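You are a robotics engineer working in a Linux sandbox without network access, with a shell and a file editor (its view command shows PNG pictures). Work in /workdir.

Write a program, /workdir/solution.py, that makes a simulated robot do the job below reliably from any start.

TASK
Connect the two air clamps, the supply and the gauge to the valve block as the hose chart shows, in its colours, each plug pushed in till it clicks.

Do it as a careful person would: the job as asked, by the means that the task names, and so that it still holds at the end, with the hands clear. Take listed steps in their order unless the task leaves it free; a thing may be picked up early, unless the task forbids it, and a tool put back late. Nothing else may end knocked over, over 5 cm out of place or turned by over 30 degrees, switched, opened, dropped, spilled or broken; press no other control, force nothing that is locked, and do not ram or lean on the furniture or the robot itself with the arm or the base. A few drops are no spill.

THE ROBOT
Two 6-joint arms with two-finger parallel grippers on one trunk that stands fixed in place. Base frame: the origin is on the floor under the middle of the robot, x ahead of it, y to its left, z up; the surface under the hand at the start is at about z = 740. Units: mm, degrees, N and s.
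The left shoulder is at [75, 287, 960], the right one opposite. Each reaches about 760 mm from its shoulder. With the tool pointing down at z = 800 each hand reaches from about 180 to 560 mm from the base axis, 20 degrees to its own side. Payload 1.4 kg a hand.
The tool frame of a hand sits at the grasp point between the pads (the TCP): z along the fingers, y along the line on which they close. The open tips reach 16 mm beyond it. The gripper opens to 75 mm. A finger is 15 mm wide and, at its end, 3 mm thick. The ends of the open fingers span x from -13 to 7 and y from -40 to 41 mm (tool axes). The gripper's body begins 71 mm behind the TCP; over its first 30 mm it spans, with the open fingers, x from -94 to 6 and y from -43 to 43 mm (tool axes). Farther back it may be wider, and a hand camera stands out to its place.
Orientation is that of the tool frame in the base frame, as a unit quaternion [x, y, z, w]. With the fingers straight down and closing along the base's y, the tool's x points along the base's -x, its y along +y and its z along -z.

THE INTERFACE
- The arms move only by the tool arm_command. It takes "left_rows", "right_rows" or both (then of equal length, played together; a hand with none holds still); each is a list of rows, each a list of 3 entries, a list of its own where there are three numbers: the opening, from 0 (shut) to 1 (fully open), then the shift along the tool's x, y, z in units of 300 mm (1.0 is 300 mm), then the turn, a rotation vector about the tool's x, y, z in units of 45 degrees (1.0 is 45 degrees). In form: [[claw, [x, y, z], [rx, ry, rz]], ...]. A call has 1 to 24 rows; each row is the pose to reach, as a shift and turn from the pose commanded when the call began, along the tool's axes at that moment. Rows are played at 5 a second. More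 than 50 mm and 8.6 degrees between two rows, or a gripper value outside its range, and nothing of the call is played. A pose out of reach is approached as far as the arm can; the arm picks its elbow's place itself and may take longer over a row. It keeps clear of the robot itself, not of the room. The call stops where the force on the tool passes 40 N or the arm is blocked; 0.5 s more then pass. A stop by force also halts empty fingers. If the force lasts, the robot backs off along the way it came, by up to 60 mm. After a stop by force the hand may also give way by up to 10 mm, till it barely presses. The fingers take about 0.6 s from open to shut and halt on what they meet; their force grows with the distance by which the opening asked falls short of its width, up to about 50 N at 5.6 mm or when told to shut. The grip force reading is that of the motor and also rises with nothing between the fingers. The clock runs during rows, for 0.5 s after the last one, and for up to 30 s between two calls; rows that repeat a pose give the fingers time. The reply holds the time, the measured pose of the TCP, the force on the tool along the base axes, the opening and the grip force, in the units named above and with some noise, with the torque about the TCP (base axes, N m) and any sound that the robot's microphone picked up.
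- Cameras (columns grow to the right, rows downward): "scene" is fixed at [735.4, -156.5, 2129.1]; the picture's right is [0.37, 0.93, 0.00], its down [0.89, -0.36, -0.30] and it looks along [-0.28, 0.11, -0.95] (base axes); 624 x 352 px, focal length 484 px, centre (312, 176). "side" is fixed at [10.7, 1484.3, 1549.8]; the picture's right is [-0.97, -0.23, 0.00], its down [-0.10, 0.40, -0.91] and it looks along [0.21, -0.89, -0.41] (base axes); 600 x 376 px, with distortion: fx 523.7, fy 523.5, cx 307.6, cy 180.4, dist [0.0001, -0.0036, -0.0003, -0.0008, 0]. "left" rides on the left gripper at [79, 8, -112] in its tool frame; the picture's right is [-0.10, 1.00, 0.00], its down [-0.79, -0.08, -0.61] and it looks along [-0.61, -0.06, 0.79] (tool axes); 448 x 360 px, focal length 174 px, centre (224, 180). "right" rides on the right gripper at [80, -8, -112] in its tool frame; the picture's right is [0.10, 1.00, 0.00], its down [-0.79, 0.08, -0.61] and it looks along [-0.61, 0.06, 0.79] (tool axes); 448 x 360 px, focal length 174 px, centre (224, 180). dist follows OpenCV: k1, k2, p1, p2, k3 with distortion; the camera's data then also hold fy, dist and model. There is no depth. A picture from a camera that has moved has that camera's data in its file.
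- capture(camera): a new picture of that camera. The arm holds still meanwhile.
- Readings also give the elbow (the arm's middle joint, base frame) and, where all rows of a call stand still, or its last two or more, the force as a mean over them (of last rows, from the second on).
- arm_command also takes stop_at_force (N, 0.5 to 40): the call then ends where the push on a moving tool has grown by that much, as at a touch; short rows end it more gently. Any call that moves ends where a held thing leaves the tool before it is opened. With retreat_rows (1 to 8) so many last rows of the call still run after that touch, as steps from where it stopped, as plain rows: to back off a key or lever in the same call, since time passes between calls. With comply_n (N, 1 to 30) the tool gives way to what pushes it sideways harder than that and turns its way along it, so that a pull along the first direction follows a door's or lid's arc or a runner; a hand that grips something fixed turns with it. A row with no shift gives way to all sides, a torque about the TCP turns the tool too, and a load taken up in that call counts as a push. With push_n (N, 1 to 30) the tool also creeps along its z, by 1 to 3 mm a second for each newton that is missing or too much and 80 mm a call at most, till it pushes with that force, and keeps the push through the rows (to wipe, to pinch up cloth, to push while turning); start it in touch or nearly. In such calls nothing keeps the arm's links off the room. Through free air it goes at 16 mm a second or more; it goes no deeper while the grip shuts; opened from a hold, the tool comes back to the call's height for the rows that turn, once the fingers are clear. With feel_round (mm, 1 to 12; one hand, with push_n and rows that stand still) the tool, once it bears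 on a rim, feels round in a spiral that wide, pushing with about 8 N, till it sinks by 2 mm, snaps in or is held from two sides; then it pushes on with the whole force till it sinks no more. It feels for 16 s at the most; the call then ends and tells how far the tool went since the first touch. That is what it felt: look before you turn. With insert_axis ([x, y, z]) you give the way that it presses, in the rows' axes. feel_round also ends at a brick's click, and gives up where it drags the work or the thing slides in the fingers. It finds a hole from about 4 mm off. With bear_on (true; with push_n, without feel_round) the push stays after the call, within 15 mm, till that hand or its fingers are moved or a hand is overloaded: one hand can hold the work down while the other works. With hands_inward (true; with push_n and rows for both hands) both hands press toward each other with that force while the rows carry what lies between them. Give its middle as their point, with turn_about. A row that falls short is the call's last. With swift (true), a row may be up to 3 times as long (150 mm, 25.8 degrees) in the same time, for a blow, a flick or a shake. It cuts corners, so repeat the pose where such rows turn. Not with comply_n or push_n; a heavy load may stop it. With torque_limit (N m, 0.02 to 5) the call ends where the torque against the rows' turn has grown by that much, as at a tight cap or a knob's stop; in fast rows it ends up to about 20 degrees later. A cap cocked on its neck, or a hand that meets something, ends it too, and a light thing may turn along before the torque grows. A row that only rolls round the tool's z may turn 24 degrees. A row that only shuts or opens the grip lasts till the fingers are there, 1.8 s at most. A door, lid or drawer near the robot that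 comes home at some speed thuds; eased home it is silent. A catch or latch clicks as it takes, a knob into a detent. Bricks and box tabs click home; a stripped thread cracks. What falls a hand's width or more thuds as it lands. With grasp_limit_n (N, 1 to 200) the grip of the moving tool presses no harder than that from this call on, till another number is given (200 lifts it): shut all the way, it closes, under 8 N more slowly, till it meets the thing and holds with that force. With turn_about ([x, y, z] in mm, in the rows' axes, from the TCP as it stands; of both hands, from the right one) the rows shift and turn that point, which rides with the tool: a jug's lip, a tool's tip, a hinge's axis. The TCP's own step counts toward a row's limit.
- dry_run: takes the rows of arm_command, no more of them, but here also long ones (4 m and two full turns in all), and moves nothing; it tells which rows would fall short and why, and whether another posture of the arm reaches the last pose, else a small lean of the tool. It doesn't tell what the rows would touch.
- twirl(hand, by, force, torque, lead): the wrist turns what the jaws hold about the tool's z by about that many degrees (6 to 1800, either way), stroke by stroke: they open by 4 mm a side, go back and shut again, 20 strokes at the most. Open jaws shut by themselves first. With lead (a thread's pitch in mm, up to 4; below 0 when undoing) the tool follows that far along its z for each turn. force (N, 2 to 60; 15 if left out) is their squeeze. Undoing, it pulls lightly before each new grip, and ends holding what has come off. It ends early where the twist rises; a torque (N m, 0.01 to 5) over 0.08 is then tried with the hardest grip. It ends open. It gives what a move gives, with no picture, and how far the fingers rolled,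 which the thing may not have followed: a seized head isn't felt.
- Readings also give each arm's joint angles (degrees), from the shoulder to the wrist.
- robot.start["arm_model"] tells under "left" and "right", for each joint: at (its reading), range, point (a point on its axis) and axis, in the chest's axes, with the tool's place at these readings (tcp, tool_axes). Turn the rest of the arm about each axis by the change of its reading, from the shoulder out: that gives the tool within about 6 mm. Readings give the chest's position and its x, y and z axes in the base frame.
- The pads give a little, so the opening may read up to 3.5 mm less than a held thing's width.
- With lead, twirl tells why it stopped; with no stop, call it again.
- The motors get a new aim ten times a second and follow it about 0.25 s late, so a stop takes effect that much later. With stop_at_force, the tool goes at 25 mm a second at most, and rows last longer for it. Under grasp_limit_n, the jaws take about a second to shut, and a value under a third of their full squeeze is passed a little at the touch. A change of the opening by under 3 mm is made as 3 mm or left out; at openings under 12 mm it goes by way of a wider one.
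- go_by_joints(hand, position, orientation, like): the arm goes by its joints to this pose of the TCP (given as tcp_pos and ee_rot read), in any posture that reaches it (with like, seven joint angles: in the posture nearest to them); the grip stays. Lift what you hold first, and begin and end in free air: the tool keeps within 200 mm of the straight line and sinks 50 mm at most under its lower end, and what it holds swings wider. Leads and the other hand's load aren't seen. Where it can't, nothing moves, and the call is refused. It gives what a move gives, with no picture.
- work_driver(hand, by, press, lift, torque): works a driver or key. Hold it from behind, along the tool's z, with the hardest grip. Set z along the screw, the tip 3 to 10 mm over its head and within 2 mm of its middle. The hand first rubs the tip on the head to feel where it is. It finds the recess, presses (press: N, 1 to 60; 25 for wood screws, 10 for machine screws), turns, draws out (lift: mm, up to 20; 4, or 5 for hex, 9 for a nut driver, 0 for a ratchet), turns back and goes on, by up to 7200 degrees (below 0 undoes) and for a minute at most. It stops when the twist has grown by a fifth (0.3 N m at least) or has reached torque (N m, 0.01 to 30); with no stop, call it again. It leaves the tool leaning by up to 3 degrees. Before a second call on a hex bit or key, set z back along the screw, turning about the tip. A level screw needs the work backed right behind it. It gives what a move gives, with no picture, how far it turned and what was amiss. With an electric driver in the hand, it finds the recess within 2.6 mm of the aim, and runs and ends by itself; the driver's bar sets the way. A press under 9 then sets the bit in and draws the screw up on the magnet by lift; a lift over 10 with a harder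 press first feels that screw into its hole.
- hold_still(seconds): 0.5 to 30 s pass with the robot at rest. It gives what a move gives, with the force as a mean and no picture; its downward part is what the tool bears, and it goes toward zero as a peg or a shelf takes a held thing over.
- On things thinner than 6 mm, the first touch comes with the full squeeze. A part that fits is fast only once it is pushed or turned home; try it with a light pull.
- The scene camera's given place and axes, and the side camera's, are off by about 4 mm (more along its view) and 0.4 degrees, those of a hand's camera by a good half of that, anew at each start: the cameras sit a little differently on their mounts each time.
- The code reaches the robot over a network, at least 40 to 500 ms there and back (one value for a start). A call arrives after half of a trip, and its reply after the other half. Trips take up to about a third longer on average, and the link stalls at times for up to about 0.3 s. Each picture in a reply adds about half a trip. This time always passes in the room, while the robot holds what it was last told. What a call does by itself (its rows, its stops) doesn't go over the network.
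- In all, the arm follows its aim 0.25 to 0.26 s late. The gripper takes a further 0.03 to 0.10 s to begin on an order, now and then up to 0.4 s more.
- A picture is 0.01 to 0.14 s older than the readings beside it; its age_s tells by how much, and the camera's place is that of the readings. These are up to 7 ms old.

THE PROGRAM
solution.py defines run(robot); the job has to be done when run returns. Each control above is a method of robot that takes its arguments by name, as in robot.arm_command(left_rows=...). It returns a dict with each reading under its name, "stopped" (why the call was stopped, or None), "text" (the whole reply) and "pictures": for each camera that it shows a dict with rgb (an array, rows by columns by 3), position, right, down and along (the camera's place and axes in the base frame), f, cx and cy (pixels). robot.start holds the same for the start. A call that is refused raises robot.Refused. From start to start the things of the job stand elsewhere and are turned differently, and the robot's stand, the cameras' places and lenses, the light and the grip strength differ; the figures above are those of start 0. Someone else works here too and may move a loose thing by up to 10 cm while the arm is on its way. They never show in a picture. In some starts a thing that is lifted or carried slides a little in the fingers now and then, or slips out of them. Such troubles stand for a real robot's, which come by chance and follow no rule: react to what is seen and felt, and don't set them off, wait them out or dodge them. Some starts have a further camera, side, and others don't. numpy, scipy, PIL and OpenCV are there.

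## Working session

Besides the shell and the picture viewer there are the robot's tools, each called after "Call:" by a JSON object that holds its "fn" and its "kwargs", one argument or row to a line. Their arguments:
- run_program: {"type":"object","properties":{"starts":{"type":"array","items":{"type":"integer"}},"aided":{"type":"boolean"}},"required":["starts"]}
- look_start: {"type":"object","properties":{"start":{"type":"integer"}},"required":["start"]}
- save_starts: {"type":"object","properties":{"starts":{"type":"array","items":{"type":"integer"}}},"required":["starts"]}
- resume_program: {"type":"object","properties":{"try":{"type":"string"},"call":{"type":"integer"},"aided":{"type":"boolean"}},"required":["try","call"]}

Start 0 reads:
clock: 0.0
left_tcp_pos: [254.8, 101.0, 1010.9]
left_ee_rot: [0.004, 1.0, -0.003, 0.003]
left_wrist_force: [0.8, 1.3, -1.0]
left_ft_torque: [-0.06, -0.01, -0.01]
left_finger_gap: 75.1
left_finger_force: 0.0
left_joint angles: [39.9, 8.4, 0.0, 88.5, 82.7, 90.1, 39.5]
left_elbow: [104.9, 262.0, 1221.0]
right_tcp_pos: [305.4, -131.3, 1011.0]
right_ee_rot: [-0.005, 1.0, 0.005, -0.002]
right_wrist_force: [0.0, 0.4, -0.5]
right_ft_torque: [-0.01, -0.01, 0.02]
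right_finger_gap: 75.1
right_finger_force: 0.0
right_joint angles: [30.0, 14.3, 0.0, 81.4, 84.2, 89.4, 29.4]
right_elbow: [134.0, -257.1, 1216.2]
chest position: [0.0, -0.0, 960.1]
chest axes: [[1.0, -0.0002, 0.0], [0.0002, 1.0, 0.0], [0.0, 0.0, 1.0]]
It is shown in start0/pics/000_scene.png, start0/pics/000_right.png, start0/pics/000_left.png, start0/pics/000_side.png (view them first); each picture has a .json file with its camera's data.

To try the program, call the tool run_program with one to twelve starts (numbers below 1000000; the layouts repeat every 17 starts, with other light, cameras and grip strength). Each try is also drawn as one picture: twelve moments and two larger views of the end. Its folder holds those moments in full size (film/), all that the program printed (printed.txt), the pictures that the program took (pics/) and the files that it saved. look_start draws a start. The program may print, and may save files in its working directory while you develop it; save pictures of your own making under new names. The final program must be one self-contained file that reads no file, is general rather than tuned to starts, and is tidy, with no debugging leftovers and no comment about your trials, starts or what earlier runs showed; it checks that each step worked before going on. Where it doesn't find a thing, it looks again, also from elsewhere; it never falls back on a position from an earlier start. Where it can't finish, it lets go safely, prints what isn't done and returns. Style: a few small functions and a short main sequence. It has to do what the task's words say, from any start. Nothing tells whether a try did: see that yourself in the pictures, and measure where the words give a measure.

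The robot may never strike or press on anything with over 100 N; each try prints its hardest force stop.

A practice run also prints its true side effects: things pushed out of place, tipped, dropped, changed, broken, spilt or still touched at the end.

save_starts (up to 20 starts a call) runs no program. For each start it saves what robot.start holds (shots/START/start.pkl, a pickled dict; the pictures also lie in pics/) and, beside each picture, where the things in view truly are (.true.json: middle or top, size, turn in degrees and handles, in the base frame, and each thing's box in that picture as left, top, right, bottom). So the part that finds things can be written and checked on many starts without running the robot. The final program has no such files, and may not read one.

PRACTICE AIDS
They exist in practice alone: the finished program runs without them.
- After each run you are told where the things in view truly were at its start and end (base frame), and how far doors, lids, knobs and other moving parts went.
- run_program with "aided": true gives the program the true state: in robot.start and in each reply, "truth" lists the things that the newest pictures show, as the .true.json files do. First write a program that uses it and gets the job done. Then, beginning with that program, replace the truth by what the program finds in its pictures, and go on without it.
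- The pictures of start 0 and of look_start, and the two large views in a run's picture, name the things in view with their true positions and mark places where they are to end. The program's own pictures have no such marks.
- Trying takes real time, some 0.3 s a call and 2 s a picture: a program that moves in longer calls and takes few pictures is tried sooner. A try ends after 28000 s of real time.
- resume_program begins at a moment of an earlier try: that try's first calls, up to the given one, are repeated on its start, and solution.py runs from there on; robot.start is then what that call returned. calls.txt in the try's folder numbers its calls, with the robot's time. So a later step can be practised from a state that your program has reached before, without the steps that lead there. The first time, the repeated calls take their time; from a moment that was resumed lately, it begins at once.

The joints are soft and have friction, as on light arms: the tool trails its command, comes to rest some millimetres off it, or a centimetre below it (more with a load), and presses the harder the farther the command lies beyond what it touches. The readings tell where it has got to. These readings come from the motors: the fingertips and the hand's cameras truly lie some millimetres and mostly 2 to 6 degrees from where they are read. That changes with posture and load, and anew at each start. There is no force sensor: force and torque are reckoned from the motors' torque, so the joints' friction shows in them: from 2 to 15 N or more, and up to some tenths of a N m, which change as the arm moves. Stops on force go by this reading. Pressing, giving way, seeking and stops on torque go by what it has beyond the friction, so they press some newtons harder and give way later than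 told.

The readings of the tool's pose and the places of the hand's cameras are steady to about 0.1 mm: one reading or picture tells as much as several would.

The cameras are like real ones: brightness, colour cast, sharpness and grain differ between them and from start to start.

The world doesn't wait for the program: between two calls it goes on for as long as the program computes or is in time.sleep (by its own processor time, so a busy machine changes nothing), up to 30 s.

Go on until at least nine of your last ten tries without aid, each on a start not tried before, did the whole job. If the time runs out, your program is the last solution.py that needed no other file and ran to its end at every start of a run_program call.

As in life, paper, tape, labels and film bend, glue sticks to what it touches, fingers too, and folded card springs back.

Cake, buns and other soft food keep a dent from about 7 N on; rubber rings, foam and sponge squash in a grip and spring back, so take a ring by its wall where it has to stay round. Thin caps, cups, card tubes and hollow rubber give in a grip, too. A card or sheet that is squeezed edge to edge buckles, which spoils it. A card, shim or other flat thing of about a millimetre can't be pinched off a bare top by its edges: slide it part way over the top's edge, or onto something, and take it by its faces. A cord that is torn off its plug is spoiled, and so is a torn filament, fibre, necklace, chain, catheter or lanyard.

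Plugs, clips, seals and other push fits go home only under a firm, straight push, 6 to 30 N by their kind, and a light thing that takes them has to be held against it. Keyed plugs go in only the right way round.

```bash
cd /workdir; ls -laR . | head -50; cat start0/pics/*.json
```

```text
.:
total 16
drwxr-xr-x  4 agent agent 4096 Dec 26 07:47 .
drwxr-xr-x 22 root  root  4096 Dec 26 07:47 ..
drwxr-xr-x  2 agent agent 4096 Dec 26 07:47 pics
drwxr-xr-x  3 agent agent 4096 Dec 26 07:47 start0

./pics:
total 8
drwxr-xr-x 2 agent agent 4096 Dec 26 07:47 .
drwxr-xr-x 4 agent agent 4096 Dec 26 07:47 ..

./start0:
total 12
drwxr-xr-x 3 agent agent 4096 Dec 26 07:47 .
drwxr-xr-x 4 agent agent 4096 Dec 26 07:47 ..
drwxr-xr-x 2 agent agent 4096 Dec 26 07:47 pics

./start0/pics:
total 1140
drwxr-xr-x 2 agent agent   4096 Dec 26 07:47 .
drwxr-xr-x 3 agent agent   4096 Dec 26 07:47 ..
-rw-r--r-- 1 agent agent    197 Jan  1  1970 000_left.json
-rw-r--r-- 1 agent agent 269248 Jan  1  1970 000_left.png
-rw-r--r-- 1 agent agent    196 Jan  1  1970 000_right.json
-rw-r--r-- 1 agent agent 240724 Jan  1  1970 000_right.png
-rw-r--r-- 1 agent agent    195 Jan  1  1970 000_scene.json
-rw-r--r-- 1 agent agent 361117 Jan  1  1970 000_scene.png
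-rw-r--r-- 1 agent agent    273 Jan  1  1970 000_side.json
-rw-r--r-- 1 agent agent 262535 Jan  1  1970 000_side.png
{"position": [173.8, 109.8, 1123.0], "right": [0.1052, 0.9945, -0.005], "down": [0.7824, -0.0798, 0.6176], "along": [0.6138, -0.0689, -0.7865], "f": 173.8, "cx": 224.0, "cy": 180.0, "age_s": 0.116}{"position": [226.8, -140.5, 1123.6], "right": [-0.1083, 0.994, 0.0099], "down": [0.7885, 0.0798, 0.6099], "along": [0.6055, 0.0739, -0.7924], "f": 173.8, "cx": 224.0, "cy": 180.0, "age_s": 0.132}{"position": [735.4, -156.5, 2129.1], "right": [0.3725, 0.928, 0.0], "down": [0.8858, -0.3556, -0.2981], "along": [-0.2767, 0.1111, -0.9545], "f": 483.6, "cx": 312.0, "cy": 176.0, "age_s": 0.109}{"position": [10.7, 1484.3, 1549.8], "right": [-0.9721, -0.2346, 0.0], "down": [-0.0963, 0.399, -0.9119], "along": [0.214, -0.8864, -0.4104], "f": 523.7, "cx": 307.6, "cy": 180.4, "fy": 523.5, "dist": [0.0001, -0.0036, -0.0003, -0.0008, 0], "model": "radial", "age_s": 0.1}
```

View /workdir/start0/pics/000_scene.png

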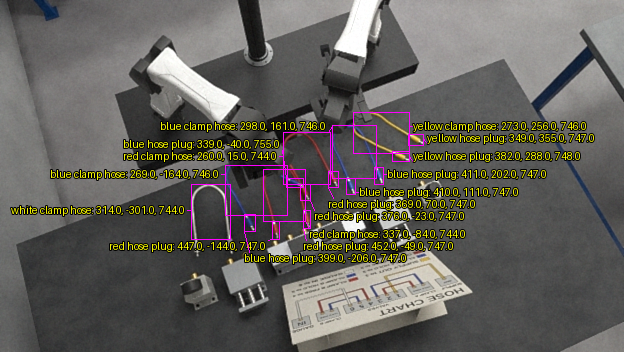

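View /workdir/start0/pics/000_right.png

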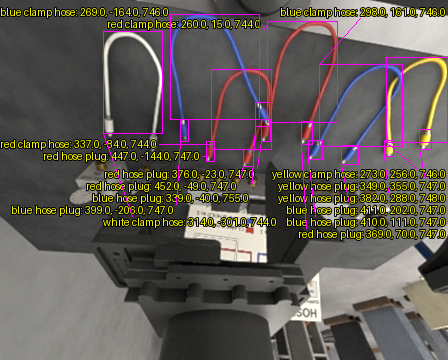

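View /workdir/start0/pics/000_left.png

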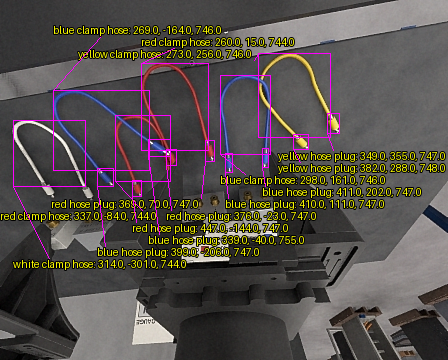

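View /workdir/start0/pics/000_side.png

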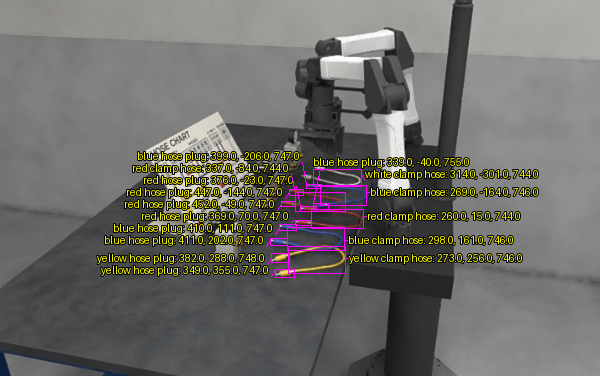

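Call:
{"fn": "save_starts", "kwargs": {
  "starts": [0,1,2,3,4,5,6,7,8,9,10,11,12,13,14,15,16]
}}

```text
shots/0: start.pkl, pics/000_scene.true.json, pics/000_right.true.json, pics/000_left.true.json, pics/000_side.true.json
shots/1: start.pkl, pics/000_scene.true.json, pics/000_right.true.json, pics/000_left.true.json, pics/000_side.true.json
shots/2: start.pkl, pics/000_scene.true.json, pics/000_right.true.json, pics/000_left.true.json, pics/000_side.true.json
shots/3: start.pkl, pics/000_scene.true.json, pics/000_right.true.json, pics/000_left.true.json, pics/000_side.true.json
shots/4: start.pkl, pics/000_scene.true.json, pics/000_right.true.json, pics/000_left.true.json, pics/000_side.true.json
shots/5: start.pkl, pics/000_scene.true.json, pics/000_right.true.json, pics/000_left.true.json, pics/000_side.true.json
shots/6: start.pkl, pics/000_scene.true.json, pics/000_right.true.json, pics/000_left.true.json, pics/000_side.true.json
shots/7: start.pkl, pics/000_scene.true.json, pics/000_right.true.json, pics/000_left.true.json, pics/000_side.true.json
shots/8: start.pkl, pics/000_scene.true.json, pics/000_right.true.json, pics/000_left.true.json, pics/000_side.true.json
shots/9: start.pkl, pics/000_scene.true.json, pics/000_right.true.json, pics/000_left.true.json, pics/000_side.true.json
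shots/10: start.pkl, pics/000_scene.true.json, pics/000_right.true.json, pics/000_left.true.json, pics/000_side.true.json
shots/11: start.pkl, pics/000_scene.true.json, pics/000_right.true.json, pics/000_left.true.json, pics/000_side.true.json
shots/12: start.pkl, pics/000_scene.true.json, pics/000_right.true.json, pics/000_left.true.json, pics/000_side.true.json
shots/13: start.pkl, pics/000_scene.true.json, pics/000_right.true.json, pics/000_left.true.json, pics/000_side.true.json
shots/14: start.pkl, pics/000_scene.true.json, pics/000_right.true.json, pics/000_left.true.json, pics/000_side.true.json
shots/15: start.pkl, pics/000_scene.true.json, pics/000_right.true.json, pics/000_left.true.json, pics/000_side.true.json
shots/16: start.pkl, pics/000_scene.true.json, pics/000_right.true.json, pics/000_left.true.json, pics/000_side.true.json
```

```bash
cd /workdir; ls -R shots | head -60; nproc; free -g; python3 -V; python3 -c "import cv2, scipy, numpy; print(cv2.__version__, scipy.__version__, numpy.__version__)"; pip list 2>/dev/null
```

```text
shots:
0
1
10
11
12
13
14
15
16
2
3
4
5
6
7
8
9

shots/0:
pics
start.pkl

shots/0/pics:
000_left.json
000_left.png
000_left.true.json
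000_right.json
000_right.png
000_right.true.json
000_scene.json
000_scene.png
000_scene.true.json
000_side.json
000_side.png
000_side.true.json

shots/1:
pics
start.pkl

shots/1/pics:
000_left.json
000_left.png
000_left.true.json
000_right.json
000_right.png
000_right.true.json
000_scene.json
000_scene.png
000_scene.true.json
000_side.json
000_side.png
000_side.true.json

shots/10:
pics
start.pkl

shots/10/pics:
2
               total        used        free      shared  buff/cache   available
Mem:               3           0           3           0           0           3
Swap:              0           0           0
Python 3.13.15
4.12.0 1.16.1 2.3.5
```

```bash
cd /workdir; python3 -c "
import pickle,json
s=pickle.load(open('shots/0/start.pkl','rb'))
for k,v in s.items():
    if k=='pictures':
        for c,p in v.items(): print(c,{a:(b if a!='rgb' else b.shape) for a,b in p.items()})
    else: print(k,':',v)
"; cat shots/0/pics/000_scene.true.json; python3 - <<E
import cv2
im=cv2.imread('/workdir/shots/0/pics/000_scene.png')
cv2.imwrite('/workdir/v.png',cv2.resize(im[80:352,150:500],None,fx=4,fy=4,interpolation=cv2.INTER_CUBIC))
E
```

```text
stopped : None
text : clock: 0.0
left_tcp_pos: [254.8, 101.0, 1010.9]
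left_ee_rot: [0.004, 1.0, -0.003, 0.003]
left_wrist_force: [0.8, 1.3, -1.0]
left_ft_torque: [-0.06, -0.01, -0.01]
left_finger_gap: 75.1
left_finger_force: 0.0
left_joint angles: [39.9, 8.4, 0.0, 88.5, 82.7, 90.1, 39.5]
left_elbow: [104.9, 262.0, 1221.0]
right_tcp_pos: [305.4, -131.3, 1011.0]
right_ee_rot: [-0.005, 1.0, 0.005, -0.002]
right_wrist_force: [0.0, 0.4, -0.5]
right_ft_torque: [-0.01, -0.01, 0.02]
right_finger_gap: 75.1
right_finger_force: 0.0
right_joint angles: [30.0, 14.3, 0.0, 81.4, 84.2, 89.4, 29.4]
right_elbow: [134.0, -257.1, 1216.2]
chest position: [0.0, -0.0, 960.1]
chest axes: [[1.0, -0.0002, 0.0], [0.0002, 1.0, 0.0], [0.0, 0.0, 1.0]]
clock : 0.0
left_tcp_pos : [254.8, 101.0, 1010.9]
left_ee_rot : [0.004, 1.0, -0.003, 0.003]
left_wrist_force : [0.8, 1.3, -1.0]
left_ft_torque : [-0.06, -0.01, -0.01]
left_finger_gap : 75.1
left_finger_force : 0.0
left_joint angles : [39.9, 8.4, 0.0, 88.5, 82.7, 90.1, 39.5]
left_elbow : [104.9, 262.0, 1221.0]
right_tcp_pos : [305.4, -131.3, 1011.0]
right_ee_rot : [-0.005, 1.0, 0.005, -0.002]
right_wrist_force : [0.0, 0.4, -0.5]
right_ft_torque : [-0.01, -0.01, 0.02]
right_finger_gap : 75.1
right_finger_force : 0.0
right_joint angles : [30.0, 14.3, 0.0, 81.4, 84.2, 89.4, 29.4]
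right_elbow : [134.0, -257.1, 1216.2]
chest position : [0.0, -0.0, 960.1]
chest axes : [[1.0, -0.0002, 0.0], [0.0002, 1.0, 0.0], [0.0, 0.0, 1.0]]
scene {'position': array([ 735.4, -156.5, 2129.1]), 'right': array([0.3725, 0.928 , 0.    ]), 'down': array([ 0.8858, -0.3556, -0.2981]), 'along': array([-0.2767,  0.1111, -0.9545]), 'f': 483.6, 'cx': 312.0, 'cy': 176.0, 'age_s': 0.109, 'rgb': (352, 624, 3)}
right {'position': array([ 226.8, -140.5, 1123.6]), 'right': array([-0.1083,  0.994 ,  0.0099]), 'down': array([0.7885, 0.0798, 0.6099]), 'along': array([ 0.6055,  0.0739, -0.7924]), 'f': 173.8, 'cx': 224.0, 'cy': 180.0, 'age_s': 0.132, 'rgb': (360, 448, 3)}
left {'position': array([ 173.8,  109.8, 1123. ]), 'right': array([ 0.1052,  0.9945, -0.005 ]), 'down': array([ 0.7824, -0.0798,  0.6176]), 'along': array([ 0.6138, -0.0689, -0.7865]), 'f': 173.8, 'cx': 224.0, 'cy': 180.0, 'age_s': 0.116, 'rgb': (360, 448, 3)}
side {'position': array([  10.7, 1484.3, 1549.8]), 'right': array([-0.9721, -0.2346,  0.    ]), 'down': array([-0.0963,  0.399 , -0.9119]), 'along': array([ 0.214 , -0.8864, -0.4104]), 'f': 523.7, 'cx': 307.6, 'cy': 180.4, 'fy': 523.5, 'dist': array([ 0.0001, -0.0036, -0.0003, -0.0008,  0.    ]), 'model': 'radial', 'age_s': 0.1, 'rgb': (376, 600, 3)}
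arm_model : {'left': {'at': [39.9, 8.37, 0.0, 88.49, 82.65, 90.05, 39.47], 'range': [[-148.0, 173.0], [-88.0, 118.0], [0.0, 0.0], [2.0, 175.0], [-88.0, 88.0], [2.0, 178.0], [-118.0, 118.0]], 'point': [[60.0, 300.0, -40.9], [75.3, 287.2, 0.0], [75.3, 287.2, 0.0], [104.8, 262.5, 261.2], [296.9, 101.9, 291.5], [327.7, 76.2, 217.9], [297.7, 101.3, 182.2]], 'axis': [[0.0, 0.0, -1.0], [0.6414, 0.7672, 0.0], [0.0, 0.0, 0.0], [0.6414, 0.7672, 0.0], [0.6414, 0.7672, 0.0], [0.7671, -0.6414, 0.0085], [-0.0072, 0.0048, 1.0]], 'slides': [False, False, False, False, False, False, False], 'tcp': [254.6, 101.0, 50.9], 'tool_axes': [[-0.9999, 0.0074, -0.0072], [0.0075, 1.0, -0.0047], [0.0072, -0.0048, -1.0]]}, 'right': {'at': [30.03, 14.26, 0.0, 81.41, 84.19, 89.39, 29.39], 'range': [[-148.0, 173.0], [-88.0, 118.0], [0.0, 0.0], [2.0, 175.0], [-88.0, 88.0], [2.0, 178.0], [-118.0, 118.0]], 'point': [[60.0, -300.0, -40.9], [77.3, -290.0, 0.0], [77.3, -290.0, 0.0], [133.6, -257.4, 255.9], [349.8, -132.4, 291.4], [384.1, -112.6, 217.5], [349.8, -132.0, 182.1]], 'axis': [[0.0, 0.0, 1.0], [-0.5005, 0.8657, 0.0], [0.0, 0.0, 0.0], [-0.5005, 0.8657, 0.0], [-0.5005, 0.8657, 0.0], [-0.8657, -0.5005, -0.0026], [-0.0031, 0.0105, -0.9999]], 'slides': [False, False, False, False, False, False, False], 'tcp': [305.4, -131.1, 51.2], 'tool_axes': [[-0.9999, -0.0113, 0.0029], [-0.0113, 0.9999, 0.0105], [-0.0031, 0.0105, -0.9999]]}}
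{"time_s": 0.0, "things": [{"name": "yellow clamp hose", "centre": [273.0, 256.0, 746.0], "corners": [[363.0, 272.0, 750.0], [328.0, 342.0, 747.0], [209.0, 254.0, 743.0], [246.0, 193.0, 745.0]], "top_z": 751.0, "box": [353, 112, 409, 153]}, {"name": "yellow hose plug", "centre": [349.0, 355.0, 747.0], "size": [15.0, 15.0, 52.0], "yaw": -57.0, "tilt": 90, "foot_top_z": [740.0, 755.0], "box": [408, 134, 423, 145]}, {"name": "yellow hose plug", "centre": [382.0, 288.0, 748.0], "size": [15.0, 15.0, 52.0], "yaw": -49.0, "tilt": 86, "foot_top_z": [738.0, 758.0], "box": [392, 151, 409, 161]}, {"name": "blue clamp hose", "centre": [298.0, 161.0, 746.0], "corners": [[386.0, 112.0, 747.0], [387.0, 203.0, 747.0], [241.0, 195.0, 751.0], [239.0, 130.0, 748.0]], "top_z": 751.0, "box": [332, 125, 376, 178]}, {"name": "blue hose plug", "centre": [411.0, 202.0, 747.0], "size": [15.0, 15.0, 52.0], "yaw": -94.0, "tilt": 90, "foot_top_z": [740.0, 755.0], "box": [374, 167, 383, 184]}, {"name": "blue hose plug", "centre": [410.0, 111.0, 747.0], "size": [15.0, 15.0, 52.0], "yaw": -92.0, "tilt": 90, "foot_top_z": [739.0, 756.0], "box": [346, 178, 355, 194]}, {"name": "red clamp hose", "centre": [260.0, 15.0, 744.0], "corners": [[352.0, -25.0, 747.0], [345.0, 69.0, 747.0], [199.0, 44.0, 743.0], [204.0, -21.0, 743.0]], "top_z": 747.0, "box": [283, 132, 330, 184]}, {"name": "red hose plug", "centre": [369.0, 70.0, 747.0], "size": [15.0, 15.0, 52.0], "yaw": -86.0, "tilt": 90, "foot_top_z": [740.0, 755.0], "box": [328, 171, 338, 187]}, {"name": "red hose plug", "centre": [376.0, -23.0, 747.0], "size": [15.0, 15.0, 52.0], "yaw": -86.0, "tilt": 90, "foot_top_z": [740.0, 755.0], "box": [300, 184, 310, 200]}, {"name": "red clamp hose", "centre": [337.0, -84.0, 744.0], "corners": [[428.0, -46.0, 747.0],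 [281.0, -46.0, 743.0], [279.0, -111.0, 743.0], [423.0, -141.0, 747.0]], "top_z": 747.0, "box": [263, 169, 305, 221]}, {"name": "red hose plug", "centre": [452.0, -49.0, 747.0], "size": [15.0, 15.0, 52.0], "yaw": -97.0, "tilt": 90, "foot_top_z": [740.0, 755.0], "box": [303, 210, 310, 228]}, {"name": "red hose plug", "centre": [447.0, -144.0, 747.0], "size": [15.0, 15.0, 52.0], "yaw": -97.0, "tilt": 90, "foot_top_z": [740.0, 755.0], "box": [272, 221, 279, 239]}, {"name": "blue clamp hose", "centre": [269.0, -164.0, 746.0], "corners": [[375.0, -209.0, 747.0], [321.0, -56.0, 754.0], [210.0, -145.0, 745.0], [233.0, -220.0, 743.0]], "top_z": 754.0, "box": [225, 165, 287, 215]}, {"name": "blue hose plug", "centre": [339.0, -40.0, 755.0], "size": [15.0, 15.0, 52.0], "yaw": -50.0, "tilt": 92, "foot_top_z": [747.0, 764.0], "box": [286, 178, 303, 187]}, {"name": "blue hose plug", "centre": [399.0, -206.0, 747.0], "size": [15.0, 15.0, 52.0], "yaw": -83.0, "tilt": 90, "foot_top_z": [740.0, 755.0], "box": [244, 214, 255, 231]}, {"name": "white clamp hose", "centre": [314.0, -301.0, 744.0], "corners": [[415.0, -274.0, 747.0], [263.0, -260.0, 743.0], [251.0, -324.0, 743.0], [386.0, -366.0, 747.0]], "top_z": 747.0, "box": [191, 184, 230, 239]}]}
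```

View /workdir/v.png

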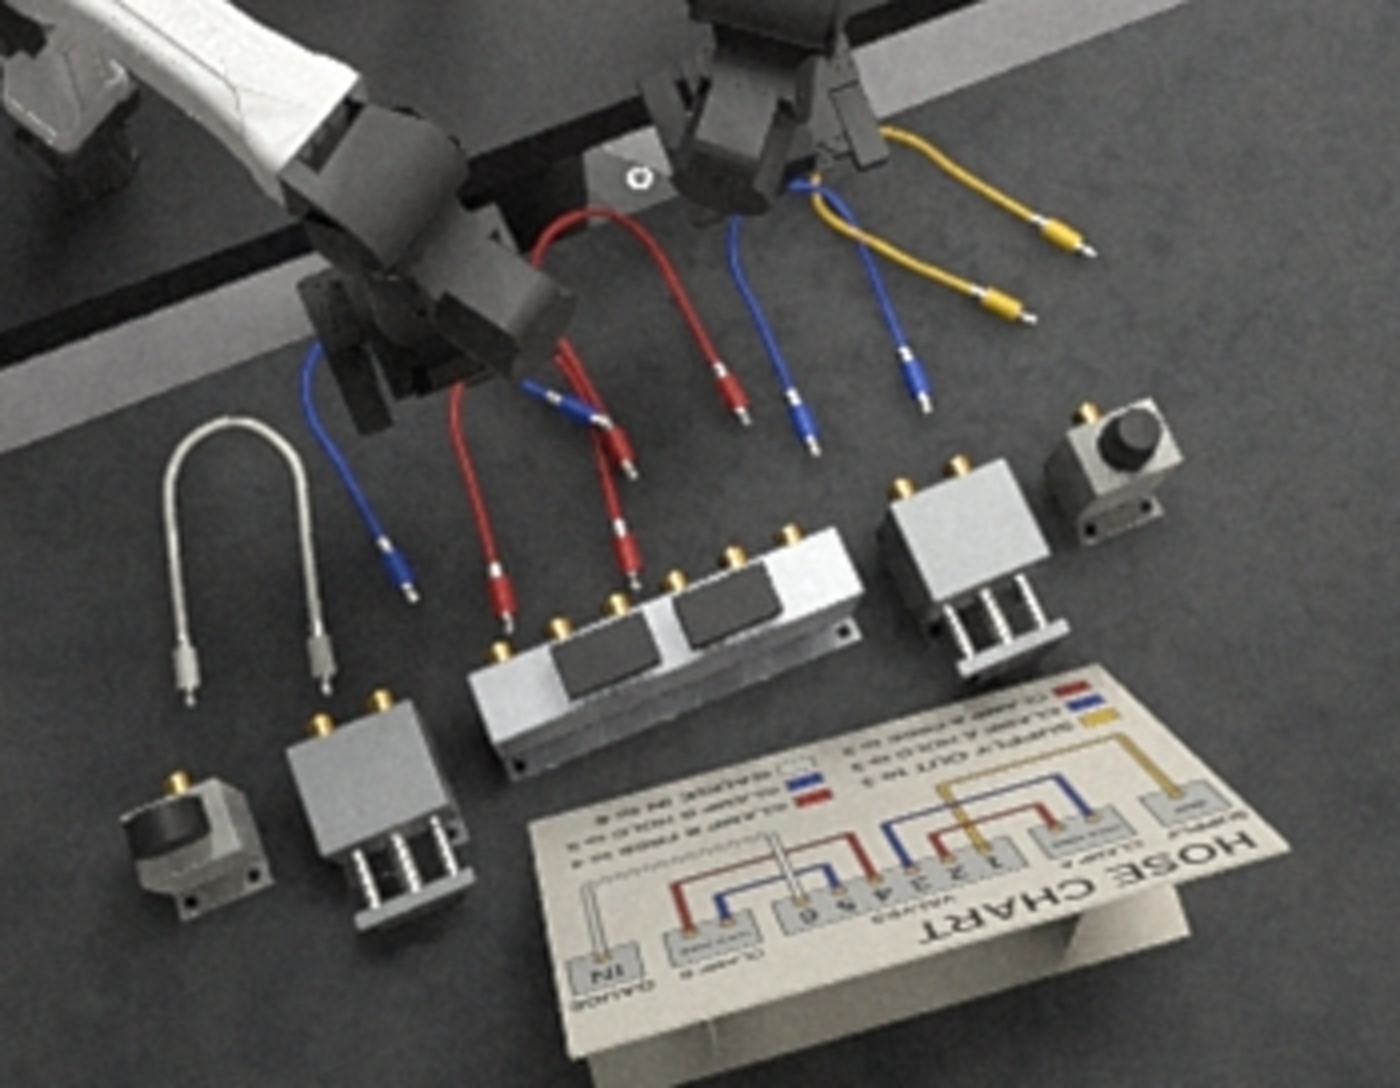

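```bash
cd /workdir; python3 - <<E
import cv2,numpy as np
ims=[cv2.imread(f'shots/{i}/pics/000_scene.png') for i in range(17)]
print([i.shape for i in ims])
for k in range(3):
    sub=ims[k*6:k*6+6]
    while len(sub)<6: sub.append(np.zeros_like(ims[0]))
    sub=[cv2.resize(s,None,fx=1.5,fy=1.5,interpolation=cv2.INTER_CUBIC) for s in sub]
    cv2.imwrite(f'v{k}.png',np.vstack([np.hstack(sub[j*2:j*2+2]) for j in range(3)]))
E
```

```text
[(352, 624, 3), (352, 624, 3), (352, 624, 3), (352, 624, 3), (352, 624, 3), (352, 624, 3), (352, 624, 3), (352, 624, 3), (352, 624, 3), (352, 624, 3), (352, 624, 3), (352, 624, 3), (352, 624, 3), (352, 624, 3), (352, 624, 3), (352, 624, 3), (352, 624, 3)]
```

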